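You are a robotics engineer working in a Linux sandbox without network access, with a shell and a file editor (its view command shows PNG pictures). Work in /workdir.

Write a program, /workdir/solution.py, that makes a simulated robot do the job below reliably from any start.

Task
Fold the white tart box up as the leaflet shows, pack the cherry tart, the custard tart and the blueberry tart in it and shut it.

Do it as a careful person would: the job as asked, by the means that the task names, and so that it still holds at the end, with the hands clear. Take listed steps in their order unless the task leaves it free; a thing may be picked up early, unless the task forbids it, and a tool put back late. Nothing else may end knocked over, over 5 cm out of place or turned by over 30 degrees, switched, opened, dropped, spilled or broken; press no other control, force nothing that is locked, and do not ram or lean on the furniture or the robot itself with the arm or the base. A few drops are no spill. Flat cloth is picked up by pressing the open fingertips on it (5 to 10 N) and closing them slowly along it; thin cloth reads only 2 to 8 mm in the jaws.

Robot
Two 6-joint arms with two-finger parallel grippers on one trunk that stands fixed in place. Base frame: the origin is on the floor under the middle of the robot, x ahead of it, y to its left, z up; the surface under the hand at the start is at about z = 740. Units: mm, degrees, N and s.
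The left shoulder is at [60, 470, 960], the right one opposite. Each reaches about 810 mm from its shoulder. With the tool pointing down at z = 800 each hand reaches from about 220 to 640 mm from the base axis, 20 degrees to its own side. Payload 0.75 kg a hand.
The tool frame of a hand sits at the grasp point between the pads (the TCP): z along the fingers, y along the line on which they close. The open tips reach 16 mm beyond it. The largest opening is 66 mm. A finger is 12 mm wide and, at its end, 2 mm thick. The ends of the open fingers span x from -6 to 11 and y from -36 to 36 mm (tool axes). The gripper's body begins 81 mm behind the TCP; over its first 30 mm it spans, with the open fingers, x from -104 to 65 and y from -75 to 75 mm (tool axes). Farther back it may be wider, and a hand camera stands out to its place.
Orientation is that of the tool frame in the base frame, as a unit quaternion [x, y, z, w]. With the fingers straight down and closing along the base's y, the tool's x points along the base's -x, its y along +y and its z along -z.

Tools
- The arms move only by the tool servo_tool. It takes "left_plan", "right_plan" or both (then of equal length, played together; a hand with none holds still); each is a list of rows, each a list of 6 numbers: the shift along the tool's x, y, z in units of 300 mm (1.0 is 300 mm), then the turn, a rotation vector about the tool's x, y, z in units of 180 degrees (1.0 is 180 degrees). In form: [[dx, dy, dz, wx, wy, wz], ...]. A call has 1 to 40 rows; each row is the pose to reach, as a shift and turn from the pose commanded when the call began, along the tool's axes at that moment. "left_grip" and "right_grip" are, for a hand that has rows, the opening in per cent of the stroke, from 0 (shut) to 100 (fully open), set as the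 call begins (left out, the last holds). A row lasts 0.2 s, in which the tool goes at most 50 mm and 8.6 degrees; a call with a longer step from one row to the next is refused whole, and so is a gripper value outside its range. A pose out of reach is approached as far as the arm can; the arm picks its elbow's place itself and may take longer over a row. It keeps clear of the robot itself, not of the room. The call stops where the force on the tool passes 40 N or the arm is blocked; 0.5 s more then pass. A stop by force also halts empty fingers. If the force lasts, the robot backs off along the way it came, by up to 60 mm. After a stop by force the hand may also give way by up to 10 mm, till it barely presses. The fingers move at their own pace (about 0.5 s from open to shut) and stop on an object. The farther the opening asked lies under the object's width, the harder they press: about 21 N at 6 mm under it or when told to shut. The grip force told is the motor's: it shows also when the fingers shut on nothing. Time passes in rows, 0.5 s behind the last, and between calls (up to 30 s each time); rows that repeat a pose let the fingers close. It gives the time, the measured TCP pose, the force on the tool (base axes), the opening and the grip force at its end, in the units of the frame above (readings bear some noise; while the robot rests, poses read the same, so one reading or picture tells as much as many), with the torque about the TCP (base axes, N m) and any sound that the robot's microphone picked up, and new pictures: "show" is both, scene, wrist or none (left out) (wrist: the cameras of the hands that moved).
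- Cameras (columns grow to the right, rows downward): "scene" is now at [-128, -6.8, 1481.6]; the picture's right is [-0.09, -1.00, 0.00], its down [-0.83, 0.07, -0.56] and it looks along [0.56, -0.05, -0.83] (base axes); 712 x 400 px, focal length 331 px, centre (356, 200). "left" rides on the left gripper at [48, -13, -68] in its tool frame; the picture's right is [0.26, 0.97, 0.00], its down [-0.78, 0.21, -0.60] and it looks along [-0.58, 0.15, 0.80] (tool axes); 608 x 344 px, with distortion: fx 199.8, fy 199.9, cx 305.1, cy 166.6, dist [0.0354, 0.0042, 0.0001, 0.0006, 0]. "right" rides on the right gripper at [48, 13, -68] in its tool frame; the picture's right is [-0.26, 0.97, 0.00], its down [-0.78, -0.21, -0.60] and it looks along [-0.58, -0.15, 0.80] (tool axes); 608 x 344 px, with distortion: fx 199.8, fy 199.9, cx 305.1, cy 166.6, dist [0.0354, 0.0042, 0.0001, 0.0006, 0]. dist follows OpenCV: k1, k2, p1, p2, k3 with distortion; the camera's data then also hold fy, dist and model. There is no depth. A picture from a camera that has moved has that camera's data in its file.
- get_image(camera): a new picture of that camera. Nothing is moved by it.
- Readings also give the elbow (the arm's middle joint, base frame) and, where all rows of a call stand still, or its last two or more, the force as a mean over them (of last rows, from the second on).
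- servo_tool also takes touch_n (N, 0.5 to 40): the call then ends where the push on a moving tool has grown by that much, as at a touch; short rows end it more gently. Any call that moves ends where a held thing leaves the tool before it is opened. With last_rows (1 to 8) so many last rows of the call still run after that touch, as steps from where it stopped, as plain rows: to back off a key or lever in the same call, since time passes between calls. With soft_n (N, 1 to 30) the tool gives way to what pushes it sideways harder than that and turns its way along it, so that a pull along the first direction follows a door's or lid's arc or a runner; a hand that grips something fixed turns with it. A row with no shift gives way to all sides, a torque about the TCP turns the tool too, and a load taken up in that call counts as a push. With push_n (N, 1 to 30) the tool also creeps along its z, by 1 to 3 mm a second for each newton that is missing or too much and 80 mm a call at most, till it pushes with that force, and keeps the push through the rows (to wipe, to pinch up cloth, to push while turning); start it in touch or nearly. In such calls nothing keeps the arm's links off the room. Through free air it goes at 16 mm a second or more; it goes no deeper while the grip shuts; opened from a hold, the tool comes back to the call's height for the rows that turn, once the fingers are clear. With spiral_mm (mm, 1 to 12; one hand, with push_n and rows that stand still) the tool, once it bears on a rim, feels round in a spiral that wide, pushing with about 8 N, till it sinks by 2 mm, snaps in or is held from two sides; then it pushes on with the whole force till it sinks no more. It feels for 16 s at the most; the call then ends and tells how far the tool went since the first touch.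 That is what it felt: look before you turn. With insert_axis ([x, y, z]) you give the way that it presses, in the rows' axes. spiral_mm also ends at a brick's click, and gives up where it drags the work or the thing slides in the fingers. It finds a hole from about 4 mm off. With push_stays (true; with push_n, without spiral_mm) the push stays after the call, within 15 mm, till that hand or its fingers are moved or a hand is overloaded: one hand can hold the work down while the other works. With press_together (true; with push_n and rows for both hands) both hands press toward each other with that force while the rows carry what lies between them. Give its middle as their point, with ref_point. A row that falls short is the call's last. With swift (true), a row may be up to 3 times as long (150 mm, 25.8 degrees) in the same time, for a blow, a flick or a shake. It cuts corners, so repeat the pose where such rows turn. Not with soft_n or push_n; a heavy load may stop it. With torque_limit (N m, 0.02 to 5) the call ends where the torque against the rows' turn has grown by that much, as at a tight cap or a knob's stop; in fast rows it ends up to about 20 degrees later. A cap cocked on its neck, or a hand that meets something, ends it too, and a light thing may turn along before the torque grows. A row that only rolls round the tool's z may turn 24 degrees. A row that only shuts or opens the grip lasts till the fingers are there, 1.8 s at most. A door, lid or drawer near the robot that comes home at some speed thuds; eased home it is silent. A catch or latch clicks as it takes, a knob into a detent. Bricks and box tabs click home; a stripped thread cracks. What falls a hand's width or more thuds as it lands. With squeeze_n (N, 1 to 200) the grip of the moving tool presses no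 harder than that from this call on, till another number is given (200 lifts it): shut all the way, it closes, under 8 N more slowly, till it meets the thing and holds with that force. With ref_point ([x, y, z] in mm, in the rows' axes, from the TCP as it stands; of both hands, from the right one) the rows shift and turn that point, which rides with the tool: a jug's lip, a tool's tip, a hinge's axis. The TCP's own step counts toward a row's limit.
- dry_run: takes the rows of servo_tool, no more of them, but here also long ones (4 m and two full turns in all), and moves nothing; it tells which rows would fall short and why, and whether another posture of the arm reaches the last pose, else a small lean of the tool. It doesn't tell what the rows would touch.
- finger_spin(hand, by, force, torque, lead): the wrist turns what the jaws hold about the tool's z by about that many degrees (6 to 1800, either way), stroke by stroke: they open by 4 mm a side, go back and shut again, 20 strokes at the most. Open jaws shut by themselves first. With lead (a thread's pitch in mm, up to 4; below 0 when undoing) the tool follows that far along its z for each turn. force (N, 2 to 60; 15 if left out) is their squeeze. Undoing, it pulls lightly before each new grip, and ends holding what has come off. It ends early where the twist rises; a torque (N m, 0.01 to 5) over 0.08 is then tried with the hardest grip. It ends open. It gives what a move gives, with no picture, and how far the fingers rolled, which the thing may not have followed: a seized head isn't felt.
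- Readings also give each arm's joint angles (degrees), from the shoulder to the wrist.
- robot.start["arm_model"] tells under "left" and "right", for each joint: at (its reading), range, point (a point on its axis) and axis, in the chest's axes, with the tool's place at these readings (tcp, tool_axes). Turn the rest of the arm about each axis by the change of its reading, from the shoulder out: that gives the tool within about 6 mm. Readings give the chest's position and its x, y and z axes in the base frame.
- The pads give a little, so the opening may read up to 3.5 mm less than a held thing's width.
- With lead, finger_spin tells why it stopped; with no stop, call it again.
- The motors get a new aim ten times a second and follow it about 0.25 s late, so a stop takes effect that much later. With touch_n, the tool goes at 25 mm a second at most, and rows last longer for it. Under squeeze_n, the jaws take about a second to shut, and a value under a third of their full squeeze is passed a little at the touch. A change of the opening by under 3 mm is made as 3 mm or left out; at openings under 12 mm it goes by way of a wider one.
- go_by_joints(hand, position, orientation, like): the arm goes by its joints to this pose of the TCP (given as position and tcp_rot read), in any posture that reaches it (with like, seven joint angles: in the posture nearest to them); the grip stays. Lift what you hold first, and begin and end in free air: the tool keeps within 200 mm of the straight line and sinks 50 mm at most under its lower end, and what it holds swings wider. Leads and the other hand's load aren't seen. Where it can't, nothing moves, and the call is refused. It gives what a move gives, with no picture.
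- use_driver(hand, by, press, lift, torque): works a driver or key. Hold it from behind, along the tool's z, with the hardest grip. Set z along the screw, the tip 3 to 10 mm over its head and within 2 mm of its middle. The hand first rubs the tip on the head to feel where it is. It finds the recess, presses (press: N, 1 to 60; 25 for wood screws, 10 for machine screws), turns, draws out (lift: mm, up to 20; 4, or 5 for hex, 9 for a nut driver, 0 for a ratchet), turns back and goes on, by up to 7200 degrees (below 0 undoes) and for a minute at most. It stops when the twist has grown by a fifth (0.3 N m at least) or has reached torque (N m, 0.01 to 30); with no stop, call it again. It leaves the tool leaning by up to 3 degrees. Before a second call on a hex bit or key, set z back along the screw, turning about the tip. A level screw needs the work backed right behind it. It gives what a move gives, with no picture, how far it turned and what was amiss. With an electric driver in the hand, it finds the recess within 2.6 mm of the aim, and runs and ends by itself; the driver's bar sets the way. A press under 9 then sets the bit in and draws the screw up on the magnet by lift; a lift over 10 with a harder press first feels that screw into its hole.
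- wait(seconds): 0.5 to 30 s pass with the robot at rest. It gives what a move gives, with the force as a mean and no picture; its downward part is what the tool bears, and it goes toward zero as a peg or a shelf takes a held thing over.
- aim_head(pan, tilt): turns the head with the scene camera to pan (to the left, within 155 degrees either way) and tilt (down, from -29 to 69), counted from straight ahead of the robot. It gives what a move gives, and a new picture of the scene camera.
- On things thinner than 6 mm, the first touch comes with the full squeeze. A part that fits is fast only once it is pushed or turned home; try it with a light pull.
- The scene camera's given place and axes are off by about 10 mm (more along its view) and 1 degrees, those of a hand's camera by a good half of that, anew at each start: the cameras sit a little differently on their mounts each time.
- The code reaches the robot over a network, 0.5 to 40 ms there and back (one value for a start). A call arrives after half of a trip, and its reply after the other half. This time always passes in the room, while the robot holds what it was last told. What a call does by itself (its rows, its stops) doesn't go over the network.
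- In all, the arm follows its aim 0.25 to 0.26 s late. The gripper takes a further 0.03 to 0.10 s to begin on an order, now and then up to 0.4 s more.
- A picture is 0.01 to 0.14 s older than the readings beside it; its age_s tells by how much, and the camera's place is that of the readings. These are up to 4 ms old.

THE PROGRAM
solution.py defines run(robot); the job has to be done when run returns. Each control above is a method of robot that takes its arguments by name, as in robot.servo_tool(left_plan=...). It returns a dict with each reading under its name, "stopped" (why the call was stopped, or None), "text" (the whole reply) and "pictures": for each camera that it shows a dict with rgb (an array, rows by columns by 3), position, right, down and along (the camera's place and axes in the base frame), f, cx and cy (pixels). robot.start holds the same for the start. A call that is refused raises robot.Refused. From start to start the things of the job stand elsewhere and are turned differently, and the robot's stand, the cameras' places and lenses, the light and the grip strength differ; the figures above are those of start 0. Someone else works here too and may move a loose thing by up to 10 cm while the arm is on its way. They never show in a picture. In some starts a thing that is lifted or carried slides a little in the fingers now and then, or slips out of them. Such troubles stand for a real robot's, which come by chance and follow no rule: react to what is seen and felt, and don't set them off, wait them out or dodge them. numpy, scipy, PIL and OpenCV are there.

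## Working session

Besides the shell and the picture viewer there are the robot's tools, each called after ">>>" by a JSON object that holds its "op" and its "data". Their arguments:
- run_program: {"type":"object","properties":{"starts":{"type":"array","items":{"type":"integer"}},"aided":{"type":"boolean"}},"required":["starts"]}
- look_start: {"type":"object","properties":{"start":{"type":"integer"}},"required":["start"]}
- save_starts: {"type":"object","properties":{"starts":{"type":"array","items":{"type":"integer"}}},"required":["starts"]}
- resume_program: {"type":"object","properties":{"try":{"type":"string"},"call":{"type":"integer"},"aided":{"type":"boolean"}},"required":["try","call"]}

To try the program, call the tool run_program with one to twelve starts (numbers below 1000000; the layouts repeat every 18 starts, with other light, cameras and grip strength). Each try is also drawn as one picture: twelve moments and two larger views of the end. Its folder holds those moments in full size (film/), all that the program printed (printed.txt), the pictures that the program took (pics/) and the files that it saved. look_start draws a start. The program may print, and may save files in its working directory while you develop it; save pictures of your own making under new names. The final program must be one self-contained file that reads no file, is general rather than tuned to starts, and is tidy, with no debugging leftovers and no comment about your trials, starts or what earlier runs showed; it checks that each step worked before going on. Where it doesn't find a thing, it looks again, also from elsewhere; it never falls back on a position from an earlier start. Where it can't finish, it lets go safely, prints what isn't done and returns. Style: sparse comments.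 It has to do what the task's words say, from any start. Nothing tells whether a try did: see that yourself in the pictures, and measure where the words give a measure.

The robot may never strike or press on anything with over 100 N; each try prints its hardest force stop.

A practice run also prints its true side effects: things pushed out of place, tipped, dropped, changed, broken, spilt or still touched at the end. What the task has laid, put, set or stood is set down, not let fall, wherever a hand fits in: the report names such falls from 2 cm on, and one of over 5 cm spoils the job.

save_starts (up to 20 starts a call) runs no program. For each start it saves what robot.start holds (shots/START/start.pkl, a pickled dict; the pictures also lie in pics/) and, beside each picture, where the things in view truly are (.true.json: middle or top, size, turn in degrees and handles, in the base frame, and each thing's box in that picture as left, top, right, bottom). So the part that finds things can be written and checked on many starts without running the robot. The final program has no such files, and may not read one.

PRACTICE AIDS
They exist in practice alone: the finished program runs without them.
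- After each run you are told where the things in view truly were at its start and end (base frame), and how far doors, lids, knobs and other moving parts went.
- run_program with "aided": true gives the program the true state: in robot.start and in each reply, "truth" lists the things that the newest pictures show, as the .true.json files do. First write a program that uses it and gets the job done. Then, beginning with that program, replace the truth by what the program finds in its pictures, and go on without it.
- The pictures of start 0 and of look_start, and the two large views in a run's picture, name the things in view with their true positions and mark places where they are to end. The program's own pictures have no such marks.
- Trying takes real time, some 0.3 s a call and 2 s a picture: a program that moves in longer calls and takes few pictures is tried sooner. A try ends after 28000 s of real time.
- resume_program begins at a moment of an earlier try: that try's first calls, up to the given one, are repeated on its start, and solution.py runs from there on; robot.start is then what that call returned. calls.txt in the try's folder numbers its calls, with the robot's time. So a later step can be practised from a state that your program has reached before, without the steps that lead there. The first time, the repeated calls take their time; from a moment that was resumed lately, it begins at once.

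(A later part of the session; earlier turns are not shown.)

```bash
cd /workdir && cat src/a_base.py
```

```text
from contextlib import suppress
from functools import partial
from itertools import islice, product

import cv2
import numpy as np
from scipy.ndimage import map_coordinates
from scipy.optimize import least_squares
from scipy.spatial.transform import Rotation

rad, deg, norm = np.radians, np.degrees, np.linalg.norm
TABLE = 740.
SIGN = {'left': -1, 'right': 1}
OTHER = {'left': 'right', 'right': 'left'}
TIP = np.array([2.5, 0, 15.5])


class Failed(Exception):
    pass


class Stopped(Failed):
    pass


class NoRoom(Failed):
    pass


# ---------------------------------------------------------------- poses

def unit(v):
    return np.asarray(v, float) / norm(v)


def cos(a):
    return np.cos(rad(a))


def sin(a):
    return np.sin(rad(a))


def rx(a):
    return np.array([[1, 0, 0], [0, cos(a), -sin(a)], [0, sin(a), cos(a)]])


def ry(a):
    return np.array([[cos(a), 0, sin(a)], [0, 1, 0], [-sin(a), 0, cos(a)]])


def rz(a):
    return np.array([[cos(a), -sin(a), 0], [sin(a), cos(a), 0], [0, 0, 1]])


def rotv(v):
    return cv2.Rodrigues(rad(np.asarray(v, float)))[0]


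def logr(R):
    return deg(Rotation.from_matrix(R).as_rotvec())


def pose(R=np.eye(3), p=(0, 0, 0)):
    T = np.eye(4)
    T[:3, :3], T[:3, 3] = R, p
    return T


def shift(*d):
    return pose(p=d)


def inv(T):
    return pose(T[:3, :3].T, -T[:3, :3].T @ T[:3, 3])


def tf(T, P):
    return np.asarray(P, float) @ T[:3, :3].T + T[:3, 3]


def place(R, p, at=TIP):
    """The pose with orientation R whose point `at` lies at p."""
    return pose(R, np.asarray(p, float) - R @ np.asarray(at, float))


def blend(A, B, t, at=TIP):
    R = A[:3, :3] @ rotv(logr(A[:3, :3].T @ B[:3, :3]) * t)
    return place(R, tf(A, at) * (1 - t) + tf(B, at) * t, at)


def apart(A, B, at=TIP):
    return norm(tf(A, at) - tf(B, at)), norm(logr(A[:3, :3].T @ B[:3, :3]))


def flat_pose(x, y, yaw):
    return pose(rz(yaw), [x, y, TABLE])


def bearing(v):
    return deg(np.arctan2(v[1], v[0]))


def yaw_of(T):
    return bearing(T[:, 0])


def tilt_of(axis):
    return deg(np.arccos(np.clip(axis[2], -1, 1)))


def wrap(a):
    return (a + 180) % 360 - 180


DOWN = ry(180)


# ---------------------------------------------------------------- arms

Q_MIN = np.array([-175, -104, 2, -175, -105, -175])
Q_MAX = np.array([175, 70, 178, 175, 126, 175])
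STIFFNESS = np.array([.75, 3.5, 3.6, .8, 1.9, .2])  # N m per degree


def shoulder(hand):
    return np.array([60, -470. * SIGN[hand], 960])


def chain(hand, q):
    """Tool pose, and a point and the axis of each joint."""
    s, p0 = SIGN[hand], shoulder(hand)
    R1 = rz(s * q[0])
    R2 = R1 @ ry(q[1])
    R3 = R2 @ ry(q[2])
    R4 = R3 @ rz(s * q[3])
    R5 = R4 @ ry(q[4])
    R6 = R5 @ rz(s * q[5])
    p1 = p0 + R2 @ [59.55, 0, 300]
    p2 = p1 + R3[:, 2] * 300
    axes = np.array([[0, 0, s], R1[:, 1], R2[:, 1], s * R3[:, 2], R4[:, 1], s * R5[:, 2]])
    return pose(R6, p2 + R6[:, 2] * 199.8), np.array([p0, p0, p1, p2, p2, p2]), axes


def fk(hand, q):
    return chain(hand, q)[0]


def ik(hand, T):
    s = SIGN[hand]
    w = T[:3, 3] - T[:3, 2] * 199.8 - shoulder(hand)
    upper, kink = np.hypot(59.55, 300), np.arctan2(59.55, 300)
    c = (w @ w - upper ** 2 - 300 ** 2) / (600 * upper)
    if abs(c) > 1:
        return None
    bend = np.arccos(c)
    rise = np.arctan2(np.hypot(w[0], w[1]), w[2]) - np.arctan2(300 * np.sin(bend), upper + 300 * c)
    q1, q2, q3 = deg([np.arctan2(w[1], w[0]), rise - kink, bend + kink])
    M = (rz(q1) @ ry(q2 + q3)).T @ T[:3, :3]
    q4, q5, q6 = deg([np.arctan2(M[1, 2], M[0, 2]), np.arccos(np.clip(M[2, 2], -1, 1)),
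                      np.arctan2(M[2, 1], -M[2, 0])])
    return np.array([s * q1, q2, q3, s * q4, q5, s * q6])


def refine(hand, q, goal):
    """The joint angles near q that give a pose."""
    for _ in range(2):
        T, P, A = chain(hand, q)
        J = np.r_[np.cross(A, T[:3, 3] - P).T, A.T * 100]
        miss = np.r_[goal[:3, 3] - T[:3, 3], 100 * rad(logr(goal[:3, :3] @ T[:3, :3].T))]
        q = q + deg(np.linalg.solve(J.T @ J + np.eye(6) * 100, J.T @ miss))
    return q


def joint_margin(hand, T):
    q = ik(hand, T)
    return -99 if q is None else min((q - Q_MIN).min(), (Q_MAX - q).min())


def gravity_torque(hand, q):
    T, P, A = chain(hand, q)
    masses = ((P[0] + P[2]) / 2, .8, 1), ((P[2] + P[3]) / 2, .8, 2), (tf(T, [-8, 0, -130]), .9, 5)
    return sum(m * (np.arange(6) <= last) * (A * np.cross(p - P, [0, 0, -.00981])).sum(1)
               for p, m, last in masses)


def read_pose(reply, hand):
    return pose(Rotation.from_quat(reply[hand + '_tcp_rot']).as_matrix(), reply[hand + '_position'])


class Arm:
    """One arm: where it truly is, and what to command so that it gets to a goal."""

    def __init__(self, hand):
        self.hand = hand
        self.cal = np.zeros(18)  # joint offsets, sag per N m, camera mount
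        # A joint trails its command by a constant, by its weight, and by friction.
        self.lag = np.c_[np.zeros(6), [0, .05, 0, 0, 0, 0], [.15, .5, .45, .15, .4, .25], [0, .04, .04, 0, 0, 0]]
        spread = ([.05, 0, .1, 0], [.2, .05, .2, .03], [.2, .08, .2, .05], [.1, .3, .1, 0], [.1, .3, .2, 0],
                  [.1, 0, .1, 0])
        self.lag_cov = np.array([np.diag(np.square(s)) for s in spread])
        self.sense = np.zeros(6)
        self.load, self.press, self.trim = np.zeros(6), 0, 0
        self.command = self.goal = None

    def read(self, reply):
        self.q = refine(self.hand, np.delete(reply[self.hand + '_joint angles'], 2), read_pose(reply, self.hand))
        if reply.get('stopped'):
            self.command = read_pose(reply, self.hand)
        self.width, self.grip_force = reply[self.hand + '_gripper_width'], reply[self.hand + '_finger_force']
        self.force = np.array(reply.get(self.hand + '_mean force', reply[self.hand + '_force']))

    def error(self, q, cal=None):
        cal = self.cal if cal is None else cal
        return cal[:6] + cal[6:12] * gravity_torque(self.hand, q)

    @property
    def pose(self):
        return fk(self.hand, self.q + self.error(self.q))

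    def solve(self, T):
        q = ik(self.hand, T)
        if q is None:
            raise Failed('a pose is out of reach')
        return q - self.error(q)

    def lag_terms(self, q):
        G = gravity_torque(self.hand, q)
        return np.c_[np.ones(6), G, -self.sense, -self.sense * abs(G)]

    def give(self, q, load):
        """How far the joints yield to a force (load[:3]) exerted at a tool point (load[3:])."""
        T, P, A = chain(self.hand, q)
        return np.cross(A, tf(T, load[3:]) - P) @ load[:3] / 1000 / STIFFNESS

    def downward(self, q, strain):
        """The downward force that a strain of the joints amounts to."""
        T, P, A = chain(self.hand, q)
        J = np.r_[np.cross(A, T[:3, 3] - P).T / 1000, A.T * .1]
        return -np.linalg.solve(J @ J.T + np.eye(6) * 1e-4, J @ (strain * STIFFNESS))[2]

    def commands(self, path, load, free):
        """Poses to command along a path, and the joints that end up sliding."""
        pressing = load[:3].any()
        loaded = pressing or self.load[:3].any()
        last = self.q if free else self.solve(self.goal)
        run, out = np.zeros(6), []
        for i, T in enumerate(path):
            q = self.solve(T)
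            step, last, t = q - last, q, (i + 1) / len(path)
            self.sense = np.clip(self.sense * (.5 if pressing else .8) + step / (.1 if loaded else .07), -1, 1)
            run = np.where(run * step > 0, run + step, step)
            lag = self.lag_terms(q) * self.lag
            give = self.give(q, self.load) * (1 - t) + self.give(q, load) * t
            if pressing:
                # What is added against friction must neither lift the hand off nor trip the force stop.
                press, added = self.downward(q, give), -self.downward(q, lag[:, 2:].sum(1))
                excess = added - np.clip(added, -.15 * press, max(0, min(.25 * press, 27 - press)))
                give += self.give(q, np.r_[0, 0, excess, load[3:]])
            out.append(fk(self.hand, q - lag.sum(1) + give))
        self.goal, self.load = path[-1], load
        lesson = abs(run) > .6, self.lag_terms(q), q - lag.sum(1)
        if not pressing:
            # Left on, what is added against friction would make the joints creep past the goal.
            out += [out[-1], fk(self.hand, q - lag[:, :2].sum(1))]
            self.sense = np.zeros(6)
        return out, lesson

    def learn(self, sliding, terms, commanded):
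        seen = self.q - commanded
        for j in np.flatnonzero(sliding):
            P, h = self.lag_cov[j], terms[j]
            gain = P @ h / (h @ P @ h + .01)
            self.lag[j] += gain * np.clip(seen[j] - h @ self.lag[j], -.6, .6)
            P += np.diag([.0005, 0, .0005, 0]) - np.outer(gain, h @ P)


def divide(start, path, step, turn, at=TIP, least=1):
    out = []
    for T in path:
        far, angle = apart(start, T, at)
        n = int(max(least, np.ceil(far / step - 1e-6), np.ceil(angle / turn - 1e-6)))
        out += [blend(start, T, (i + 1) / n, at) for i in range(n)]
        start = T
    return out


class Mover:
    def __init__(self, robot):
        self.robot = robot
        self.arm = {hand: Arm(hand) for hand in SIGN}
        self.clicks = 0
        self.take(robot.start)

    def take(self, reply):
        self.clicks += str(reply.get('heard')).count('click')
        for arm in self.arm.values():
            arm.read(reply)
        return reply

    def anchor(self):
        """Make the commanded poses known by commanding the present ones; a stop leaves them some mm off."""
        for hand, arm in self.arm.items():
            T = arm.command = fk(hand, arm.q)
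            with suppress(self.robot.Refused):
                self.take(self.robot.go_by_joints(hand=hand, position=T[:3, 3].tolist(),
                                                  orientation=Rotation.from_matrix(T[:3, :3]).as_quat().tolist(),
                                                  like=np.insert(arm.q, 2, 0).tolist()))

    def press_again(self, hand):
        """A stop ends the push of both hands."""
        if self.arm[hand].press:
            self.go(hand, self.arm[hand].goal)

    def wait(self, seconds):
        if self.take(self.robot.wait(seconds=seconds))['stopped']:
            self.anchor()
            for hand in SIGN:
                self.press_again(hand)

    def go(self, hand, *path, step=25, turn=6, rows=1, hold=0, free=True, grip=None, press=None, at=TIP,
           push=(0, 0), carrying=False, **options):
        """Lead the hand through true poses; press is a downward force at the tool point `at`."""
        arm = self.arm[hand]
        if press and arm.press:
            felt = norm(arm.force)
            arm.trim = .8 * arm.trim + np.clip(felt, .85 * arm.press, 30) - felt
            arm.trim = np.clip(arm.trim, -.6 * press, .3 * press)
        elif press is not None:
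            arm.trim = 0
        if press is not None:
            arm.press = press
        load = arm.load if press is None else np.r_[push, -press - arm.trim, at]
        free = free and not load[:3].any() and not arm.load[:3].any()
        if press:
            rows = max(rows, int(abs(arm.solve(path[-1]) - arm.solve(arm.goal)).max() / 5 / len(path)))
        commands, lesson = arm.commands(divide(arm.goal, path, step, turn, least=rows), load, free)
        plan = divide(arm.command, commands, 48, 8.3, at=(0, 0, 0)) + commands[-1:] * hold
        if grip is not None:
            options[hand + '_grip'] = float(np.clip(grip / .66, 0, 100))
        while plan:
            part, plan = plan[:40], plan[40:]
            steps = [inv(arm.command) @ T for T in part]
            options[hand + '_plan'] = [(D[:3, 3] / 300).tolist() + (logr(D[:3, :3]) / 180).tolist() for D in steps]
            reply, arm.command = self.robot.servo_tool(**options), part[-1]
            self.take(reply)
            if reply['stopped'] or 'out of reach' in reply['text']:
                self.anchor()
                if carrying or 'left the tool' not in (reply['stopped'] or ''):
                    arm.goal, arm.load, arm.press = arm.pose, np.zeros(6), 0
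                    self.press_again(OTHER[hand])
                    raise Stopped('the %s hand was stopped (%s)' % (hand, reply['stopped'] or 'out of reach'))
                self.press_again(OTHER[hand])
                nearest = np.argmin([sum(apart(arm.command, T)) for T in part])
                plan = divide(arm.command, part[nearest:] + plan, 48, 8.3, at=(0, 0, 0))
        if free and norm(arm.force) < 4:
            arm.learn(*lesson)

    def miss(self, hand, at=TIP):
        arm = self.arm[hand]
        return tf(arm.pose, at) - tf(arm.goal, at)

    def settle(self, hand, tolerance=.8):
        for _ in range(3):
            if norm(self.miss(hand)) > tolerance:
                self.go(hand, self.arm[hand].goal)

    def insist(self, hand, at=TIP, limit=12, tolerance=1.):
        """Push on until a tool point is where it should be, against what resists it."""
        arm = self.arm[hand]
        goal, extra = arm.goal, np.zeros(3)
        for _ in range(4):
            miss = tf(goal, at) - tf(arm.pose, at)
            if norm(miss) < tolerance or norm(extra) > limit - .1:
                break
            extra += miss
            extra *= min(1, limit / norm(extra))
            self.go(hand, shift(*extra) @ goal, free=False, rows=2)

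    def rise(self, hand, height, **options):
        """Go up, and toward the shoulder as far as the arm's reach asks for."""
        T = self.arm[hand].goal
        inward, up = unit(shoulder(hand)[:2] - T[:2, 3]), max(0, TABLE + height - tf(T, TIP)[2])
        for back in (0, 5, 10, 20, 35):
            above = shift(*inward * back, up) @ T
            if joint_margin(hand, above) > 0 and ik(hand, above)[2] > 22:
                break
        self.go(hand, above, **options)


# ---------------------------------------------------------------- clearance

def hand_blocks(hand, width):
    """The gripper as blocks (low corner, high corner) in the tool frame."""
    w, y = width / 2, 13 * SIGN[hand]
    blocks = [[(-37, -75, -108), (17, 75, -78)], [(-40, -35, -215), (30, 35, -108)],
              [(17, y - 22, -110), (65, y + 22, -66)], [(-118, -25, -145), (-37, 25, -95)]]
    for back, front, half, thick in ((0, 15.5, 7, 5), (-16, 0, 13, 11), (-36, -16, 20, 18), (-78, -36, 28, 26)):
        blocks += [[(-half, w, back), (half, w + thick, front)], [(-half, -w - thick, back), (half, -w, front)]]
    return np.array(blocks, float)


GRID = np.stack(np.meshgrid(*[[0, .5, 1]] * 3), -1).reshape(-1, 1, 3)
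DECK = np.array([[(-400, -605, 0), (185, 605, 833)]], float)


def block_points(blocks):
    return (blocks[:, 0] + GRID * (blocks[:, 1] - blocks[:, 0])).reshape(-1, 3)


def block_gap(blocks, points):
    outside = np.maximum(blocks[:, None, 0] - points, points - blocks[:, None, 1])
    return (norm(np.maximum(outside, 0), axis=-1) + np.minimum(outside.max(-1), 0)).min()


def forearm(hand, T):
    _, P, _ = chain(hand, ik(hand, T))
    return np.linspace(P[2], P[3], 8)
```

>>> {"op": "run_program", "data": {"starts": [126,127,128,129,130,131,132,133,134,135,136,137], "aided": false}}

```text
start 126: the program ran to its end; ended at 1689 s after 1031 calls; force stops 1, the hardest at 42 N; side effects: none; picture: runs/088_start126/film.png
truly, at the start (base frame, mm): white tart box middle [405.0, 266.0, 741.0], turned 67.0 degrees; cherry tart middle [355.0, 38.0, 751.0], turned 77.0 degrees; white tart box inside top [404.0, 267.0, 743.0], turned 67.0 degrees; custard tart middle [522.0, -59.0, 751.0], turned 163.0 degrees; blueberry tart middle [615.0, 45.0, 751.0], turned -29.0 degrees; leaflet middle [589.0, 468.0, 873.0], turned -38.0 degrees; white tart box right side middle [449.0, 368.0, 741.0], turned to -0.0 degrees (shut 90.0, open 0.0); white tart box right back ear middle [343.0, 413.0, 741.0], turned to 0.0 degrees (shut 90.0, open 0.0); white tart box right front ear middle [555.0, 322.0, 741.0], turned to -0.0 degrees (shut 90.0, open 0.0); white tart box back wall middle [299.0, 312.0, 741.0], turned to -0.0 degrees (shut 90.0, open 0.0); white tart box front wall middle [511.0, 221.0, 741.0], turned to -0.0 degrees (shut 90.0, open 0.0); white tart box wall top middle [539.0, 209.0, 741.0], turned to -0.0 degrees (shut 90.0,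 open 0.0); white tart box right lid wing middle [234.0, 449.0, 741.0], turned to 0.0 degrees (shut 90.0, open 0.0); white tart box inner wall middle [566.0, 197.0, 741.0], turned to -0.0 degrees (shut 90.0, open 0.0); white tart box left side middle [361.0, 165.0, 741.0], turned to -0.0 degrees (shut 90.0, open 0.0); white tart box lid middle [197.0, 356.0, 741.0], turned to 0.0 degrees (shut 90.0, open 0.0)
truly, at the end (base frame, mm): white tart box middle [435.0, -10.0, 741.0], turned 14.0 degrees; leaflet middle [589.0, 468.0, 873.0], turned -38.0 degrees; white tart box wall top middle [457.0, -93.0, 795.0], turned to 80.1 degrees (shut 90.0, open 0.0); white tart box front wall middle [457.0, -96.0, 768.0], turned to 89.6 degrees (shut 90.0, open 0.0); white tart box inner wall middle [456.0, -90.0, 770.0], turned to 99.0 degrees (shut 90.0, open 0.0); white tart box back wall middle [413.0, 78.0, 768.0], turned to 87.8 degrees (shut 90.0, open 0.0)
truly, parts that move: white tart box right side turns from 90 (shut) to 0 (open) degrees: -0 at the start, -0 to 158.4 on the way, 90 at the end; white tart box right back ear turns from 90 (shut) to 0 (open) degrees: 0 at the start, -70.3 to 149.6 on the way, 90 at the end; white tart box right front ear turns from 90 (shut) to 0 (open) degrees: -0 at the start, -70.3 to 149.6 on the way, 89.6 at the end; white tart box back wall turns from 90 (shut) to 0 (open) degrees: -0 at the start, -0.6 to 90.5 on the way, 87.8 at the end; white tart box front wall turns from 90 (shut) to 0 (open) degrees: -0 at the start, -0.1 to 90.7 on the way, 89.6 at the end; white tart box wall top turns from 90 (shut) to 0 (open) degrees: -0 at the start, -0 to 97.7 on the way, 80.1 at the end; white tart box right lid wing turns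 from 90 (shut) to 0 (open) degrees: 0 at the start, 0 to 158.5 on the way, 93.5 at the end; white tart box inner wall turns from 90 (shut) to 0 (open) degrees: -0 at the start, -0 to 110 on the way, 99 at the end
fold the far side: the left hand was stopped (stopped in row 4 (left hand): the force on the tool passed its limit at 42 N (the readings are from after the stop); the commanded pose is now the measured one)
set the blueberry tart aside: the blueberry tart is not where it seemed to be
set the blueberry tart aside: a hand finds no room for its work
make room: the tarts are in the way
The box is folded, packed and shut.

start 127: the program ran to its end; ended at 1579 s after 961 calls; force stops 1, the hardest at 41 N; side effects: none; picture: runs/088_start127/film.png
truly, at the start (base frame, mm): white tart box middle [388.0, 39.0, 741.0], turned -6.0 degrees; cherry tart middle [397.0, -339.0, 751.0], turned 87.0 degrees; white tart box inside top [388.0, 41.0, 743.0], turned -6.0 degrees; custard tart middle [274.0, -266.0, 751.0], turned -176.0 degrees; blueberry tart middle [498.0, -368.0, 751.0], turned -64.0 degrees; white tart box left side middle [278.0, 51.0, 741.0], turned to -0.0 degrees (shut 90.0, open 0.0); white tart box left front ear middle [265.0, -63.0, 741.0], turned to -0.0 degrees (shut 90.0, open 0.0); white tart box left back ear middle [290.0, 166.0, 741.0], turned to 0.0 degrees (shut 90.0, open 0.0); white tart box front wall middle [375.0, -76.0, 741.0], turned to -0.0 degrees (shut 90.0, open 0.0); white tart box back wall middle [400.0, 154.0, 741.0], turned to -0.0 degrees (shut 90.0, open 0.0); white tart box wall top middle [372.0, -105.0, 741.0], turned to -0.0 degrees (shut 90.0, open 0.0); white tart box inner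 wall middle [369.0, -135.0, 741.0], turned to -0.0 degrees (shut 90.0, open 0.0); white tart box right side middle [498.0, 28.0, 741.0], turned to -0.0 degrees (shut 90.0, open 0.0); white tart box right front ear middle [485.0, -87.0, 741.0], turned to -0.0 degrees (shut 90.0, open 0.0); white tart box left lid wing middle [312.0, 278.0, 741.0], turned to 0.0 degrees (shut 90.0, open 0.0); white tart box right back ear middle [510.0, 142.0, 741.0], turned to 0.0 degrees (shut 90.0, open 0.0)
truly, at the end (base frame, mm): white tart box middle [442.0, -26.0, 741.0], turned 7.0 degrees; white tart box wall top middle [453.0, -112.0, 795.0], turned to 80.2 degrees (shut 90.0, open 0.0); white tart box front wall middle [453.0, -115.0, 768.0], turned to 89.6 degrees (shut 90.0, open 0.0); white tart box inner wall middle [452.0, -108.0, 770.0], turned to 98.9 degrees (shut 90.0, open 0.0); white tart box back wall middle [431.0, 63.0, 768.0], turned to 87.8 degrees (shut 90.0, open 0.0)
truly, parts that move: white tart box left side turns from 90 (shut) to 0 (open) degrees: -0 at the start, -0 to 157.9 on the way, 89.9 at the end; white tart box left front ear turns from 90 (shut) to 0 (open) degrees: -0 at the start, -68.7 to 150.3 on the way, 89.6 at the end; white tart box left back ear turns from 90 (shut) to 0 (open) degrees: 0 at the start, -68.7 to 149.3 on the way, 90 at the end; white tart box front wall turns from 90 (shut) to 0 (open) degrees: -0 at the start, -0.1 to 91.2 on the way, 89.6 at the end; white tart box back wall turns from 90 (shut) to 0 (open) degrees: -0 at the start, -1 to 90.5 on the way, 87.8 at the end; white tart box wall top turns from 90 (shut) to 0 (open) degrees: -0 at the start, -0 to 96.9 on the way, 80.2 at the end; white tart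 box inner wall turns from 90 (shut) to 0 (open) degrees: -0 at the start, -0.1 to 109.7 on the way, 98.9 at the end; white tart box right side turns from 90 (shut) to 0 (open) degrees: -0 at the start, -0 to 157.1 on the way, 89.8 at the end
lock the front wall: the right hand was stopped (stopped in row 4 (right hand): the force on the tool passed its limit at 41 N (the readings are from after the stop); the commanded pose is now the measured one)
pack the blueberry tart: the blueberry tart is not where it seemed to be
The box is folded, packed and shut.

start 128: the program ran to its end; ended at 1471 s after 889 calls; force stops 0; side effects: none; picture: runs/088_start128/film.png
truly, at the start (base frame, mm): white tart box middle [395.0, 27.0, 741.0], turned 18.0 degrees; cherry tart middle [568.0, -279.0, 751.0], turned 30.0 degrees; white tart box inside top [394.0, 29.0, 743.0], turned 18.0 degrees; custard tart middle [444.0, -247.0, 751.0], turned 32.0 degrees; blueberry tart middle [316.0, -269.0, 751.0], turned 1.0 degrees; white tart box left side middle [290.0, -8.0, 741.0], turned to -0.0 degrees (shut 90.0, open 0.0); white tart box front wall middle [431.0, -83.0, 741.0], turned to -0.0 degrees (shut 90.0, open 0.0); white tart box back wall middle [358.0, 137.0, 741.0], turned to -0.0 degrees (shut 90.0, open 0.0); white tart box left front ear middle [326.0, -117.0, 741.0], turned to -0.0 degrees (shut 90.0, open 0.0); white tart box left back ear middle [254.0, 101.0, 741.0], turned to 0.0 degrees (shut 90.0, open 0.0); white tart box wall top middle [441.0, -111.0, 741.0], turned to -0.0 degrees (shut 90.0, open 0.0); white tart box right side middle [500.0, 62.0, 741.0], turned to -0.0 degrees (shut 90.0, open 0.0); white tart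 box inner wall middle [450.0, -139.0, 741.0], turned to -0.0 degrees (shut 90.0, open 0.0); white tart box right front ear middle [536.0, -47.0, 741.0], turned to -0.0 degrees (shut 90.0, open 0.0); white tart box right back ear middle [463.0, 171.0, 741.0], turned to 0.0 degrees (shut 90.0, open 0.0); white tart box lid middle [323.0, 242.0, 741.0], turned to 0.0 degrees (shut 90.0, open 0.0)
truly, at the end (base frame, mm): white tart box middle [436.0, -18.0, 741.0], turned 7.0 degrees; white tart box wall top middle [447.0, -103.0, 795.0], turned to 80.8 degrees (shut 90.0, open 0.0); white tart box front wall middle [448.0, -106.0, 768.0], turned to 89.5 degrees (shut 90.0, open 0.0); white tart box inner wall middle [447.0, -99.0, 769.0], turned to 98.3 degrees (shut 90.0, open 0.0); white tart box back wall middle [424.0, 71.0, 768.0], turned to 87.8 degrees (shut 90.0, open 0.0)
truly, parts that move: white tart box left side turns from 90 (shut) to 0 (open) degrees: -0 at the start, -0 to 159.2 on the way, 89.7 at the end; white tart box front wall turns from 90 (shut) to 0 (open) degrees: -0 at the start, -0.1 to 90.5 on the way, 89.5 at the end; white tart box back wall turns from 90 (shut) to 0 (open) degrees: -0 at the start, -0.5 to 90.5 on the way, 87.8 at the end; white tart box left front ear turns from 90 (shut) to 0 (open) degrees: -0 at the start, -72.7 to 149.6 on the way, 89.6 at the end; white tart box left back ear turns from 90 (shut) to 0 (open) degrees: 0 at the start, -72.7 to 149.3 on the way, 90 at the end; white tart box wall top turns from 90 (shut) to 0 (open) degrees: -0 at the start, -0.8 to 97.7 on the way, 80.8 at the end; white tart box right side turns from 90 (shut) to 0 (open) degrees: -0 at the start, -0 to 158.4 on the way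, 90.2 at the end; white tart box inner wall turns from 90 (shut) to 0 (open) degrees: -0 at the start, -0 to 100.5 on the way, 98.3 at the end
The box is folded, packed and shut.

start 129: the program ran to its end; ended at 1493 s after 881 calls; force stops 3, the hardest at 40 N; side effects: none; picture: runs/088_start129/film.png
truly, at the start (base frame, mm): white tart box middle [462.0, 34.0, 741.0], turned -17.0 degrees; cherry tart middle [267.0, -274.0, 751.0], turned -86.0 degrees; white tart box inside top [463.0, 36.0, 743.0], turned -17.0 degrees; custard tart middle [369.0, -310.0, 751.0], turned -54.0 degrees; blueberry tart middle [545.0, -369.0, 751.0], turned -43.0 degrees; white tart box left side middle [356.0, 66.0, 741.0], turned to -0.0 degrees (shut 90.0, open 0.0); white tart box left front ear middle [323.0, -44.0, 741.0], turned to -0.0 degrees (shut 90.0, open 0.0); white tart box front wall middle [428.0, -77.0, 741.0], turned to -0.0 degrees (shut 90.0, open 0.0); white tart box wall top middle [420.0, -105.0, 741.0], turned to -0.0 degrees (shut 90.0, open 0.0); white tart box left back ear middle [390.0, 176.0, 741.0], turned to 0.0 degrees (shut 90.0, open 0.0); white tart box inner wall middle [411.0, -134.0, 741.0], turned to -0.0 degrees (shut 90.0, open 0.0); white tart box back wall middle [496.0, 145.0, 741.0], turned to -0.0 degrees (shut 90.0, open 0.0); white tart box right side middle [568.0, 2.0, 741.0], turned to -0.0 degrees (shut 90.0, open 0.0); white tart box right front ear middle [534.0, -108.0, 741.0], turned to -0.0 degrees (shut 90.0, open 0.0); white tart box right back ear middle [601.0, 112.0, 741.0], turned to 0.0 degrees (shut 90.0, open 0.0); white tart box left lid wing middle [433.0, 283.0, 741.0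], turned to 0.0 degrees (shut 90.0, open 0.0)
truly, at the end (base frame, mm): white tart box middle [434.0, -21.0, 741.0], turned 9.0 degrees; white tart box wall top middle [447.0, -106.0, 795.0], turned to 89.7 degrees (shut 90.0, open 0.0); white tart box front wall middle [447.0, -110.0, 768.0], turned to 89.5 degrees (shut 90.0, open 0.0); white tart box inner wall middle [446.0, -103.0, 768.0], turned to 89.6 degrees (shut 90.0, open 0.0); white tart box back wall middle [420.0, 68.0, 768.0], turned to 87.7 degrees (shut 90.0, open 0.0); white tart box left side middle [351.0, -34.0, 768.0], turned to 90.2 degrees (shut 90.0, open 0.0)
truly, parts that move: white tart box left side turns from 90 (shut) to 0 (open) degrees: -0 at the start, -0 to 156.8 on the way, 90.2 at the end; white tart box left front ear turns from 90 (shut) to 0 (open) degrees: -0 at the start, -64.8 to 149.3 on the way, 89.6 at the end; white tart box front wall turns from 90 (shut) to 0 (open) degrees: -0 at the start, -0.1 to 90.5 on the way, 89.5 at the end; white tart box wall top turns from 90 (shut) to 0 (open) degrees: -0 at the start, -0.5 to 97.6 on the way, 89.7 at the end; white tart box left back ear turns from 90 (shut) to 0 (open) degrees: 0 at the start, -64.7 to 149.6 on the way, 90 at the end; white tart box inner wall turns from 90 (shut) to 0 (open) degrees: -0 at the start, -0 to 109.5 on the way, 89.6 at the end; white tart box back wall turns from 90 (shut) to 0 (open) degrees: -0 at the start, -0.7 to 90.5 on the way, 87.7 at the end; white tart box right side turns from 90 (shut) to 0 (open) degrees: -0 at the start, -0 to 159.3 on the way, 90.4 at the end
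fold the far side: the left hand was stopped (stopped in row 1 (left hand): the force on the tool passed its limit at 40 N (the readings are from after the stop); the commanded pose is now the measured one)
fold the far side: the left hand was stopped (stopped in row 2 (left hand): the force on the tool passed its limit at 40 N (the readings are from after the stop); the commanded pose is now the measured one)
The box is folded, packed and shut.

start 130: the program ran to its end; ended at 1466 s after 881 calls; force stops 0; side effects: none; picture: runs/088_start130/film.png
truly, at the start (base frame, mm): white tart box middle [437.0, 5.0, 741.0], turned -9.0 degrees; cherry tart middle [396.0, -294.0, 751.0], turned 25.0 degrees; white tart box inside top [437.0, 6.0, 743.0], turned -9.0 degrees; custard tart middle [588.0, -271.0, 751.0], turned 115.0 degrees; blueberry tart middle [295.0, -316.0, 751.0], turned 10.0 degrees; white tart box left side middle [327.0, 21.0, 741.0], turned to -0.0 degrees (shut 90.0, open 0.0); white tart box left front ear middle [310.0, -92.0, 741.0], turned to -0.0 degrees (shut 90.0, open 0.0); white tart box left back ear middle [345.0, 135.0, 741.0], turned to 0.0 degrees (shut 90.0, open 0.0); white tart box front wall middle [419.0, -110.0, 741.0], turned to -0.0 degrees (shut 90.0, open 0.0); white tart box wall top middle [415.0, -139.0, 741.0], turned to -0.0 degrees (shut 90.0, open 0.0); white tart box inner wall middle [410.0, -168.0, 741.0], turned to -0.0 degrees (shut 90.0, open 0.0); white tart box back wall middle [454.0, 119.0, 741.0], turned to -0.0 degrees (shut 90.0, open 0.0); white tart box right side middle [546.0, -12.0, 741.0], turned to -0.0 degrees (shut 90.0, open 0.0); white tart box right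 front ear middle [529.0, -126.0, 741.0], turned to -0.0 degrees (shut 90.0, open 0.0); white tart box left lid wing middle [372.0, 247.0, 741.0], turned to 0.0 degrees (shut 90.0, open 0.0); white tart box right back ear middle [563.0, 102.0, 741.0], turned to 0.0 degrees (shut 90.0, open 0.0)
truly, at the end (base frame, mm): white tart box wall top middle [441.0, -102.0, 795.0], turned to 80.9 degrees (shut 90.0, open 0.0); white tart box front wall middle [441.0, -105.0, 768.0], turned to 89.5 degrees (shut 90.0, open 0.0); white tart box inner wall middle [441.0, -98.0, 769.0], turned to 98.2 degrees (shut 90.0, open 0.0); white tart box back wall middle [418.0, 73.0, 768.0], turned to 87.8 degrees (shut 90.0, open 0.0)
truly, parts that move: white tart box left side turns from 90 (shut) to 0 (open) degrees: -0 at the start, -0 to 157.3 on the way, 89.8 at the end; white tart box left front ear turns from 90 (shut) to 0 (open) degrees: -0 at the start, -66.6 to 149.6 on the way, 89.6 at the end; white tart box left back ear turns from 90 (shut) to 0 (open) degrees: 0 at the start, -66.6 to 149.5 on the way, 90 at the end; white tart box front wall turns from 90 (shut) to 0 (open) degrees: -0 at the start, -0.1 to 90.7 on the way, 89.5 at the end; white tart box wall top turns from 90 (shut) to 0 (open) degrees: -0 at the start, -0.9 to 97.7 on the way, 80.9 at the end; white tart box inner wall turns from 90 (shut) to 0 (open) degrees: -0 at the start, -0.3 to 109.8 on the way, 98.2 at the end; white tart box back wall turns from 90 (shut) to 0 (open) degrees: -0 at the start, -1.2 to 90.5 on the way, 87.8 at the end; white tart box right side turns from 90 (shut) to 0 (open) degrees: -0 at the start, -0 to 158.2 on the way, 91 at the end
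The box is folded, packed and shut.

start 131: the program ran to its end; ended at 1500 s after 903 calls; force stops 0; side effects: none; picture: runs/088_start131/film.png
truly, at the start (base frame, mm): white tart box middle [316.0, 259.0, 741.0], turned 33.0 degrees; cherry tart middle [455.0, -103.0, 751.0], turned -141.0 degrees; white tart box inside top [315.0, 260.0, 743.0], turned 33.0 degrees; custard tart middle [569.0, 186.0, 751.0], turned -167.0 degrees; blueberry tart middle [546.0, 27.0, 751.0], turned 23.0 degrees; leaflet middle [605.0, 429.0, 873.0], turned -46.0 degrees; white tart box right side middle [408.0, 319.0, 741.0], turned to -0.0 degrees (shut 90.0, open 0.0); white tart box right front ear middle [471.0, 223.0, 741.0], turned to -0.0 degrees (shut 90.0, open 0.0); white tart box right back ear middle [345.0, 415.0, 741.0], turned to 0.0 degrees (shut 90.0, open 0.0); white tart box left front ear middle [286.0, 102.0, 741.0], turned to -0.0 degrees (shut 90.0, open 0.0); white tart box inner wall middle [412.0, 112.0, 741.0], turned to -0.0 degrees (shut 90.0, open 0.0); white tart box front wall middle [379.0, 162.0, 741.0], turned to -0.0 degrees (shut 90.0, open 0.0); white tart box wall top middle [395.0, 137.0, 741.0], turned to -0.0 degrees (shut 90.0, open 0.0); white tart box back wall middle [252.0, 356.0, 741.0], turned to -0.0 degrees (shut 90.0, open 0.0); white tart box right lid wing middle [274.0, 506.0, 741.0], turned to 0.0 degrees (shut 90.0, open 0.0); white tart box left side middle [223.0, 198.0, 741.0], turned to -0.0 degrees (shut 90.0, open 0.0)
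truly, at the end (base frame, mm): white tart box middle [427.0, -20.0, 741.0], turned 14.0 degrees; leaflet middle [605.0, 429.0, 873.0], turned -46.0 degrees; white tart box wall top middle [447.0, -104.0, 795.0], turned to 85.3 degrees (shut 90.0, open 0.0); white tart box front wall middle [447.0, -107.0, 768.0], turned to 89.5 degrees (shut 90.0, open 0.0); white tart box inner wall middle [446.0, -100.0, 769.0], turned to 93.9 degrees (shut 90.0, open 0.0); white tart box back wall middle [405.0, 67.0, 768.0], turned to 87.8 degrees (shut 90.0, open 0.0); white tart box left side middle [345.0, -40.0, 768.0], turned to 89.8 degrees (shut 90.0, open 0.0)
truly, parts that move: white tart box right side turns from 90 (shut) to 0 (open) degrees: -0 at the start, -0 to 158 on the way, 89.8 at the end; white tart box right front ear turns from 90 (shut) to 0 (open) degrees: -0 at the start, -68.8 to 149.8 on the way, 89.6 at the end; white tart box right back ear turns from 90 (shut) to 0 (open) degrees: 0 at the start, -68.7 to 150.5 on the way, 90 at the end; white tart box left front ear turns from 90 (shut) to 0 (open) degrees: -0 at the start, -64.3 to 150.4 on the way, 89.6 at the end; white tart box inner wall turns from 90 (shut) to 0 (open) degrees: -0 at the start, -0 to 109.7 on the way, 93.9 at the end; white tart box front wall turns from 90 (shut) to 0 (open) degrees: -0 at the start, -0.2 to 90.7 on the way, 89.5 at the end; white tart box wall top turns from 90 (shut) to 0 (open) degrees: -0 at the start, -0.4 to 97.1 on the way, 85.3 at the end; white tart box back wall turns from 90 (shut) to 0 (open) degrees: -0 at the start, -0.7 to 90.5 on the way, 87.8 at the end
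The box is folded, packed and shut.

start 132: the program ran to its end; ended at 1528 s after 917 calls; force stops 2, the hardest at 40 N; side effects: none; picture: runs/088_start132/film.png
truly, at the start (base frame, mm): white tart box middle [398.0, 47.0, 741.0], turned 12.0 degrees; cherry tart middle [324.0, -234.0, 751.0], turned 120.0 degrees; white tart box inside top [398.0, 49.0, 743.0], turned 12.0 degrees; custard tart middle [427.0, -218.0, 751.0], turned 20.0 degrees; blueberry tart middle [676.0, -257.0, 751.0], turned 104.0 degrees; white tart box left side middle [290.0, 24.0, 741.0], turned to -0.0 degrees (shut 90.0, open 0.0); white tart box back wall middle [374.0, 160.0, 741.0], turned to -0.0 degrees (shut 90.0, open 0.0); white tart box left back ear middle [266.0, 136.0, 741.0], turned to 0.0 degrees (shut 90.0, open 0.0); white tart box inner wall middle [435.0, -124.0, 741.0], turned to -0.0 degrees (shut 90.0, open 0.0); white tart box right side middle [507.0, 70.0, 741.0], turned to -0.0 degrees (shut 90.0, open 0.0); white tart box front wall middle [423.0, -66.0, 741.0], turned to -0.0 degrees (shut 90.0, open 0.0); white tart box wall top middle [429.0, -95.0, 741.0], turned to -0.0 degrees (shut 90.0, open 0.0); white tart box left front ear middle [314.0, -89.0, 741.0], turned to -0.0 degrees (shut 90.0, open 0.0); white tart box right back ear middle [482.0, 183.0, 741.0], turned to 0.0 degrees (shut 90.0, open 0.0); white tart box lid middle [351.0, 268.0, 741.0], turned to -0.0 degrees (shut 90.0, open 0.0); white tart box left lid wing middle [252.0, 251.0, 741.0], turned to 0.0 degrees (shut 90.0, open 0.0)
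truly, at the end (base frame, mm): white tart box middle [439.0, -20.0, 741.0], turned 8.0 degrees; white tart box wall top middle [451.0, -105.0, 795.0], turned to 89.1 degrees (shut 90.0, open 0.0); white tart box front wall middle [451.0, -109.0, 768.0], turned to 89.5 degrees (shut 90.0, open 0.0); white tart box inner wall middle [450.0, -102.0, 768.0], turned to 90.1 degrees (shut 90.0, open 0.0); white tart box back wall middle [427.0, 69.0, 768.0], turned to 87.8 degrees (shut 90.0, open 0.0)
truly, parts that move: white tart box left side turns from 90 (shut) to 0 (open) degrees: -0 at the start, -0 to 157.8 on the way, 90 at the end; white tart box back wall turns from 90 (shut) to 0 (open) degrees: -0 at the start, -1.1 to 90.5 on the way, 87.8 at the end; white tart box left back ear turns from 90 (shut) to 0 (open) degrees: 0 at the start, -68.4 to 148.7 on the way, 90 at the end; white tart box inner wall turns from 90 (shut) to 0 (open) degrees: -0 at the start, -0 to 99.7 on the way, 90.1 at the end; white tart box right side turns from 90 (shut) to 0 (open) degrees: -0 at the start, -0 to 157.9 on the way, 90.1 at the end; white tart box front wall turns from 90 (shut) to 0 (open) degrees: -0 at the start, -0.1 to 90.6 on the way, 89.5 at the end; white tart box wall top turns from 90 (shut) to 0 (open) degrees: -0 at the start, -0.1 to 97.6 on the way, 89.1 at the end; white tart box left front ear turns from 90 (shut) to 0 (open) degrees: -0 at the start, -68.4 to 149.4 on the way, 89.6 at the end
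fold the far side: the left hand was stopped (stopped in row 5 (left hand): the force on the tool passed its limit at 40 N (the readings are from after the stop); the commanded pose is now the measured one)
fold the near side: the left hand was stopped (stopped in row 2 (left hand): the force on the tool passed its limit at 40 N (the readings are from after the stop); the commanded pose is now the measured one)
The box is folded, packed and shut.

start 133: the program ran to its end; ended at 1595 s after 952 calls; force stops 1, the hardest at 40 N; side effects: none; picture: runs/088_start133/film.png
truly, at the start (base frame, mm): white tart box middle [409.0, 273.0, 741.0], turned 44.0 degrees; cherry tart middle [339.0, -10.0, 751.0], turned -8.0 degrees; white tart box inside top [408.0, 275.0, 743.0], turned 44.0 degrees; custard tart middle [513.0, -42.0, 751.0], turned 33.0 degrees; blueberry tart middle [605.0, 80.0, 751.0], turned 79.0 degrees; white tart box back wall middle [328.0, 356.0, 741.0], turned to -0.0 degrees (shut 90.0, open 0.0); white tart box left back ear middle [250.0, 278.0, 741.0], turned to 0.0 degrees (shut 90.0, open 0.0); white tart box right back ear middle [408.0, 433.0, 741.0], turned to 0.0 degrees (shut 90.0, open 0.0); white tart box left side middle [330.0, 196.0, 741.0], turned to -0.0 degrees (shut 90.0, open 0.0); white tart box lid middle [251.0, 435.0, 741.0], turned to 0.0 degrees (shut 90.0, open 0.0); white tart box right side middle [488.0, 351.0, 741.0], turned to -0.0 degrees (shut 90.0, open 0.0); white tart box left lid wing middle [177.0, 367.0, 741.0], turned to 0.0 degrees (shut 90.0, open 0.0); white tart box right lid wing middle [320.0, 508.0, 741.0], turned to 0.0 degrees (shut 90.0, open 0.0); leaflet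 middle [591.0, 480.0, 873.0], turned -38.0 degrees; white tart box left front ear middle [411.0, 114.0, 741.0], turned to -0.0 degrees (shut 90.0, open 0.0); white tart box front wall middle [491.0, 191.0, 741.0], turned to -0.0 degrees (shut 90.0, open 0.0)
truly, at the end (base frame, mm): leaflet middle [591.0, 480.0, 873.0], turned -38.0 degrees; white tart box wall top middle [451.0, -101.0, 795.0], turned to 84.6 degrees (shut 90.0, open 0.0); white tart box front wall middle [452.0, -104.0, 768.0], turned to 89.5 degrees (shut 90.0, open 0.0); white tart box inner wall middle [450.0, -98.0, 769.0], turned to 94.6 degrees (shut 90.0, open 0.0); white tart box back wall middle [411.0, 70.0, 768.0], turned to 87.8 degrees (shut 90.0, open 0.0)
truly, parts that move: white tart box back wall turns from 90 (shut) to 0 (open) degrees: -0 at the start, -0.4 to 90.5 on the way, 87.8 at the end; white tart box left back ear turns from 90 (shut) to 0 (open) degrees: 0 at the start, -65.6 to 149.9 on the way, 90 at the end; white tart box right back ear turns from 90 (shut) to 0 (open) degrees: 0 at the start, -70.8 to 149.8 on the way, 90 at the end; white tart box left side turns from 90 (shut) to 0 (open) degrees: -0 at the start, -0 to 157 on the way, 89.7 at the end; white tart box lid turns from 90 (shut) to 0 (open) degrees: 0 at the start, -1.2 to 94.5 on the way, 94.5 at the end; white tart box right side turns from 90 (shut) to 0 (open) degrees: -0 at the start, -0 to 158.6 on the way, 90 at the end; white tart box left lid wing turns from 90 (shut) to 0 (open) degrees: 0 at the start, 0 to 157.9 on the way, 89.4 at the end; white tart box right lid wing turns from 90 (shut) to 0 (open) degrees: 0 at the start, 0 to 158.8 on the way, 92.5 at the end
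fold the near side: the left hand was stopped (stopped in row 4 (left hand): the force on the tool passed its limit at 40 N (the readings are from after the stop); the commanded pose is now the measured one)
The box is folded, packed and shut.

start 134: the program ran to its end; ended at 1525 s after 933 calls; force stops 0; side effects: none; picture: runs/088_start134/film.png
truly, at the start (base frame, mm): white tart box middle [397.0, 5.0, 741.0], turned -4.0 degrees; cherry tart middle [278.0, -252.0, 751.0], turned 103.0 degrees; white tart box inside top [397.0, 6.0, 743.0], turned -4.0 degrees; custard tart middle [487.0, -296.0, 751.0], turned 114.0 degrees; blueberry tart middle [589.0, -265.0, 751.0], turned 117.0 degrees; white tart box left side middle [286.0, 12.0, 741.0], turned to -0.0 degrees (shut 90.0, open 0.0); white tart box left front ear middle [279.0, -103.0, 741.0], turned to -0.0 degrees (shut 90.0, open 0.0); white tart box left back ear middle [294.0, 127.0, 741.0], turned to 0.0 degrees (shut 90.0, open 0.0); white tart box front wall middle [389.0, -111.0, 741.0], turned to -0.0 degrees (shut 90.0, open 0.0); white tart box wall top middle [387.0, -141.0, 741.0], turned to -0.0 degrees (shut 90.0, open 0.0); white tart box back wall middle [404.0, 120.0, 741.0], turned to -0.0 degrees (shut 90.0, open 0.0); white tart box inner wall middle [385.0, -170.0, 741.0], turned to -0.0 degrees (shut 90.0, open 0.0); white tart box right side middle [507.0, -3.0, 741.0], turned to -0.0 degrees (shut 90.0, open 0.0); white tart box right front ear middle [499.0, -118.0, 741.0], turned to -0.0 degrees (shut 90.0, open 0.0); white tart box left lid wing middle [312.0, 240.0, 741.0], turned to 0.0 degrees (shut 90.0, open 0.0); white tart box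 right back ear middle [514.0, 112.0, 741.0], turned to 0.0 degrees (shut 90.0, open 0.0)
truly, at the end (base frame, mm): white tart box middle [437.0, -16.0, 741.0], turned 8.0 degrees; white tart box wall top middle [448.0, -101.0, 795.0], turned to 80.2 degrees (shut 90.0, open 0.0); white tart box front wall middle [449.0, -105.0, 768.0], turned to 89.6 degrees (shut 90.0, open 0.0); white tart box inner wall middle [448.0, -98.0, 770.0], turned to 98.9 degrees (shut 90.0, open 0.0); white tart box back wall middle [425.0, 73.0, 768.0], turned to 87.7 degrees (shut 90.0, open 0.0)
truly, parts that move: white tart box left side turns from 90 (shut) to 0 (open) degrees: -0 at the start, -0 to 157.7 on the way, 89.9 at the end; white tart box left front ear turns from 90 (shut) to 0 (open) degrees: -0 at the start, -67.7 to 150.1 on the way, 89.6 at the end; white tart box left back ear turns from 90 (shut) to 0 (open) degrees: 0 at the start, -67.6 to 150 on the way, 90 at the end; white tart box front wall turns from 90 (shut) to 0 (open) degrees: -0 at the start, -0.2 to 90.8 on the way, 89.6 at the end; white tart box wall top turns from 90 (shut) to 0 (open) degrees: -0 at the start, -0.6 to 97.4 on the way, 80.2 at the end; white tart box back wall turns from 90 (shut) to 0 (open) degrees: -0 at the start, -0.3 to 90.5 on the way, 87.7 at the end; white tart box inner wall turns from 90 (shut) to 0 (open) degrees: -0 at the start, -0.1 to 109.6 on the way, 98.9 at the end; white tart box right side turns from 90 (shut) to 0 (open) degrees: -0 at the start, -0 to 156.9 on the way, 90.4 at the end
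The box is folded, packed and shut.

start 135: the program ran to its end; ended at 1463 s after 872 calls; force stops 1, the hardest at 40 N; side effects: none; picture: runs/088_start135/film.png
truly, at the start (base frame, mm): white tart box middle [331.0, 216.0, 741.0], turned 52.0 degrees; cherry tart middle [510.0, -100.0, 751.0], turned 136.0 degrees; white tart box inside top [330.0, 217.0, 743.0], turned 52.0 degrees; custard tart middle [456.0, -14.0, 751.0], turned 125.0 degrees; blueberry tart middle [616.0, 189.0, 751.0], turned -122.0 degrees; leaflet middle [509.0, 516.0, 873.0], turned -46.0 degrees; white tart box right side middle [399.0, 303.0, 741.0], turned to -0.0 degrees (shut 90.0, open 0.0); white tart box right front ear middle [490.0, 233.0, 741.0], turned to -0.0 degrees (shut 90.0, open 0.0); white tart box right back ear middle [308.0, 374.0, 741.0], turned to 0.0 degrees (shut 90.0, open 0.0); white tart box left front ear middle [354.0, 58.0, 741.0], turned to -0.0 degrees (shut 90.0, open 0.0); white tart box left side middle [263.0, 128.0, 741.0], turned to -0.0 degrees (shut 90.0, open 0.0); white tart box front wall middle [422.0, 145.0, 741.0], turned to -0.0 degrees (shut 90.0, open 0.0); white tart box inner wall middle [469.0, 109.0, 741.0], turned to -0.0 degrees (shut 90.0, open 0.0); white tart box wall top middle [446.0, 127.0, 741.0], turned to -0.0 degrees (shut 90.0, open 0.0); white tart box back wall middle [239.0, 287.0, 741.0], turned to -0.0 degrees (shut 90.0, open 0.0); white tart box right lid wing middle [211.0, 436.0, 741.0], turned to 0.0 degrees (shut 90.0, open 0.0)
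truly, at the end (base frame, mm): white tart box middle [429.0, -24.0, 741.0], turned 12.0 degrees; leaflet middle [509.0, 516.0, 873.0], turned -46.0 degrees; white tart box wall top middle [447.0, -108.0, 795.0], turned to 81.3 degrees (shut 90.0, open 0.0); white tart box front wall middle [448.0, -111.0, 768.0], turned to 89.5 degrees (shut 90.0, open 0.0); white tart box inner wall middle [446.0, -104.0, 769.0], turned to 97.9 degrees (shut 90.0, open 0.0); white tart box back wall middle [409.0, 64.0, 768.0], turned to 88.5 degrees (shut 90.0, open 0.0)
truly, parts that move: white tart box right side turns from 90 (shut) to 0 (open) degrees: -0 at the start, -0 to 158.3 on the way, 90.1 at the end; white tart box right front ear turns from 90 (shut) to 0 (open) degrees: -0 at the start, -70.1 to 149.6 on the way, 89.6 at the end; white tart box right back ear turns from 90 (shut) to 0 (open) degrees: 0 at the start, -70 to 149.9 on the way, 90 at the end; white tart box left front ear turns from 90 (shut) to 0 (open) degrees: -0 at the start, -66 to 149.9 on the way, 89.6 at the end; white tart box left side turns from 90 (shut) to 0 (open) degrees: -0 at the start, -0 to 157.1 on the way, 89.6 at the end; white tart box front wall turns from 90 (shut) to 0 (open) degrees: -0 at the start, -0.1 to 90.7 on the way, 89.5 at the end; white tart box inner wall turns from 90 (shut) to 0 (open) degrees: -0 at the start, -0 to 109.5 on the way, 97.9 at the end; white tart box wall top turns from 90 (shut) to 0 (open) degrees: -0 at the start, -0 to 97.7 on the way, 81.3 at the end
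The box is folded, packed and shut.

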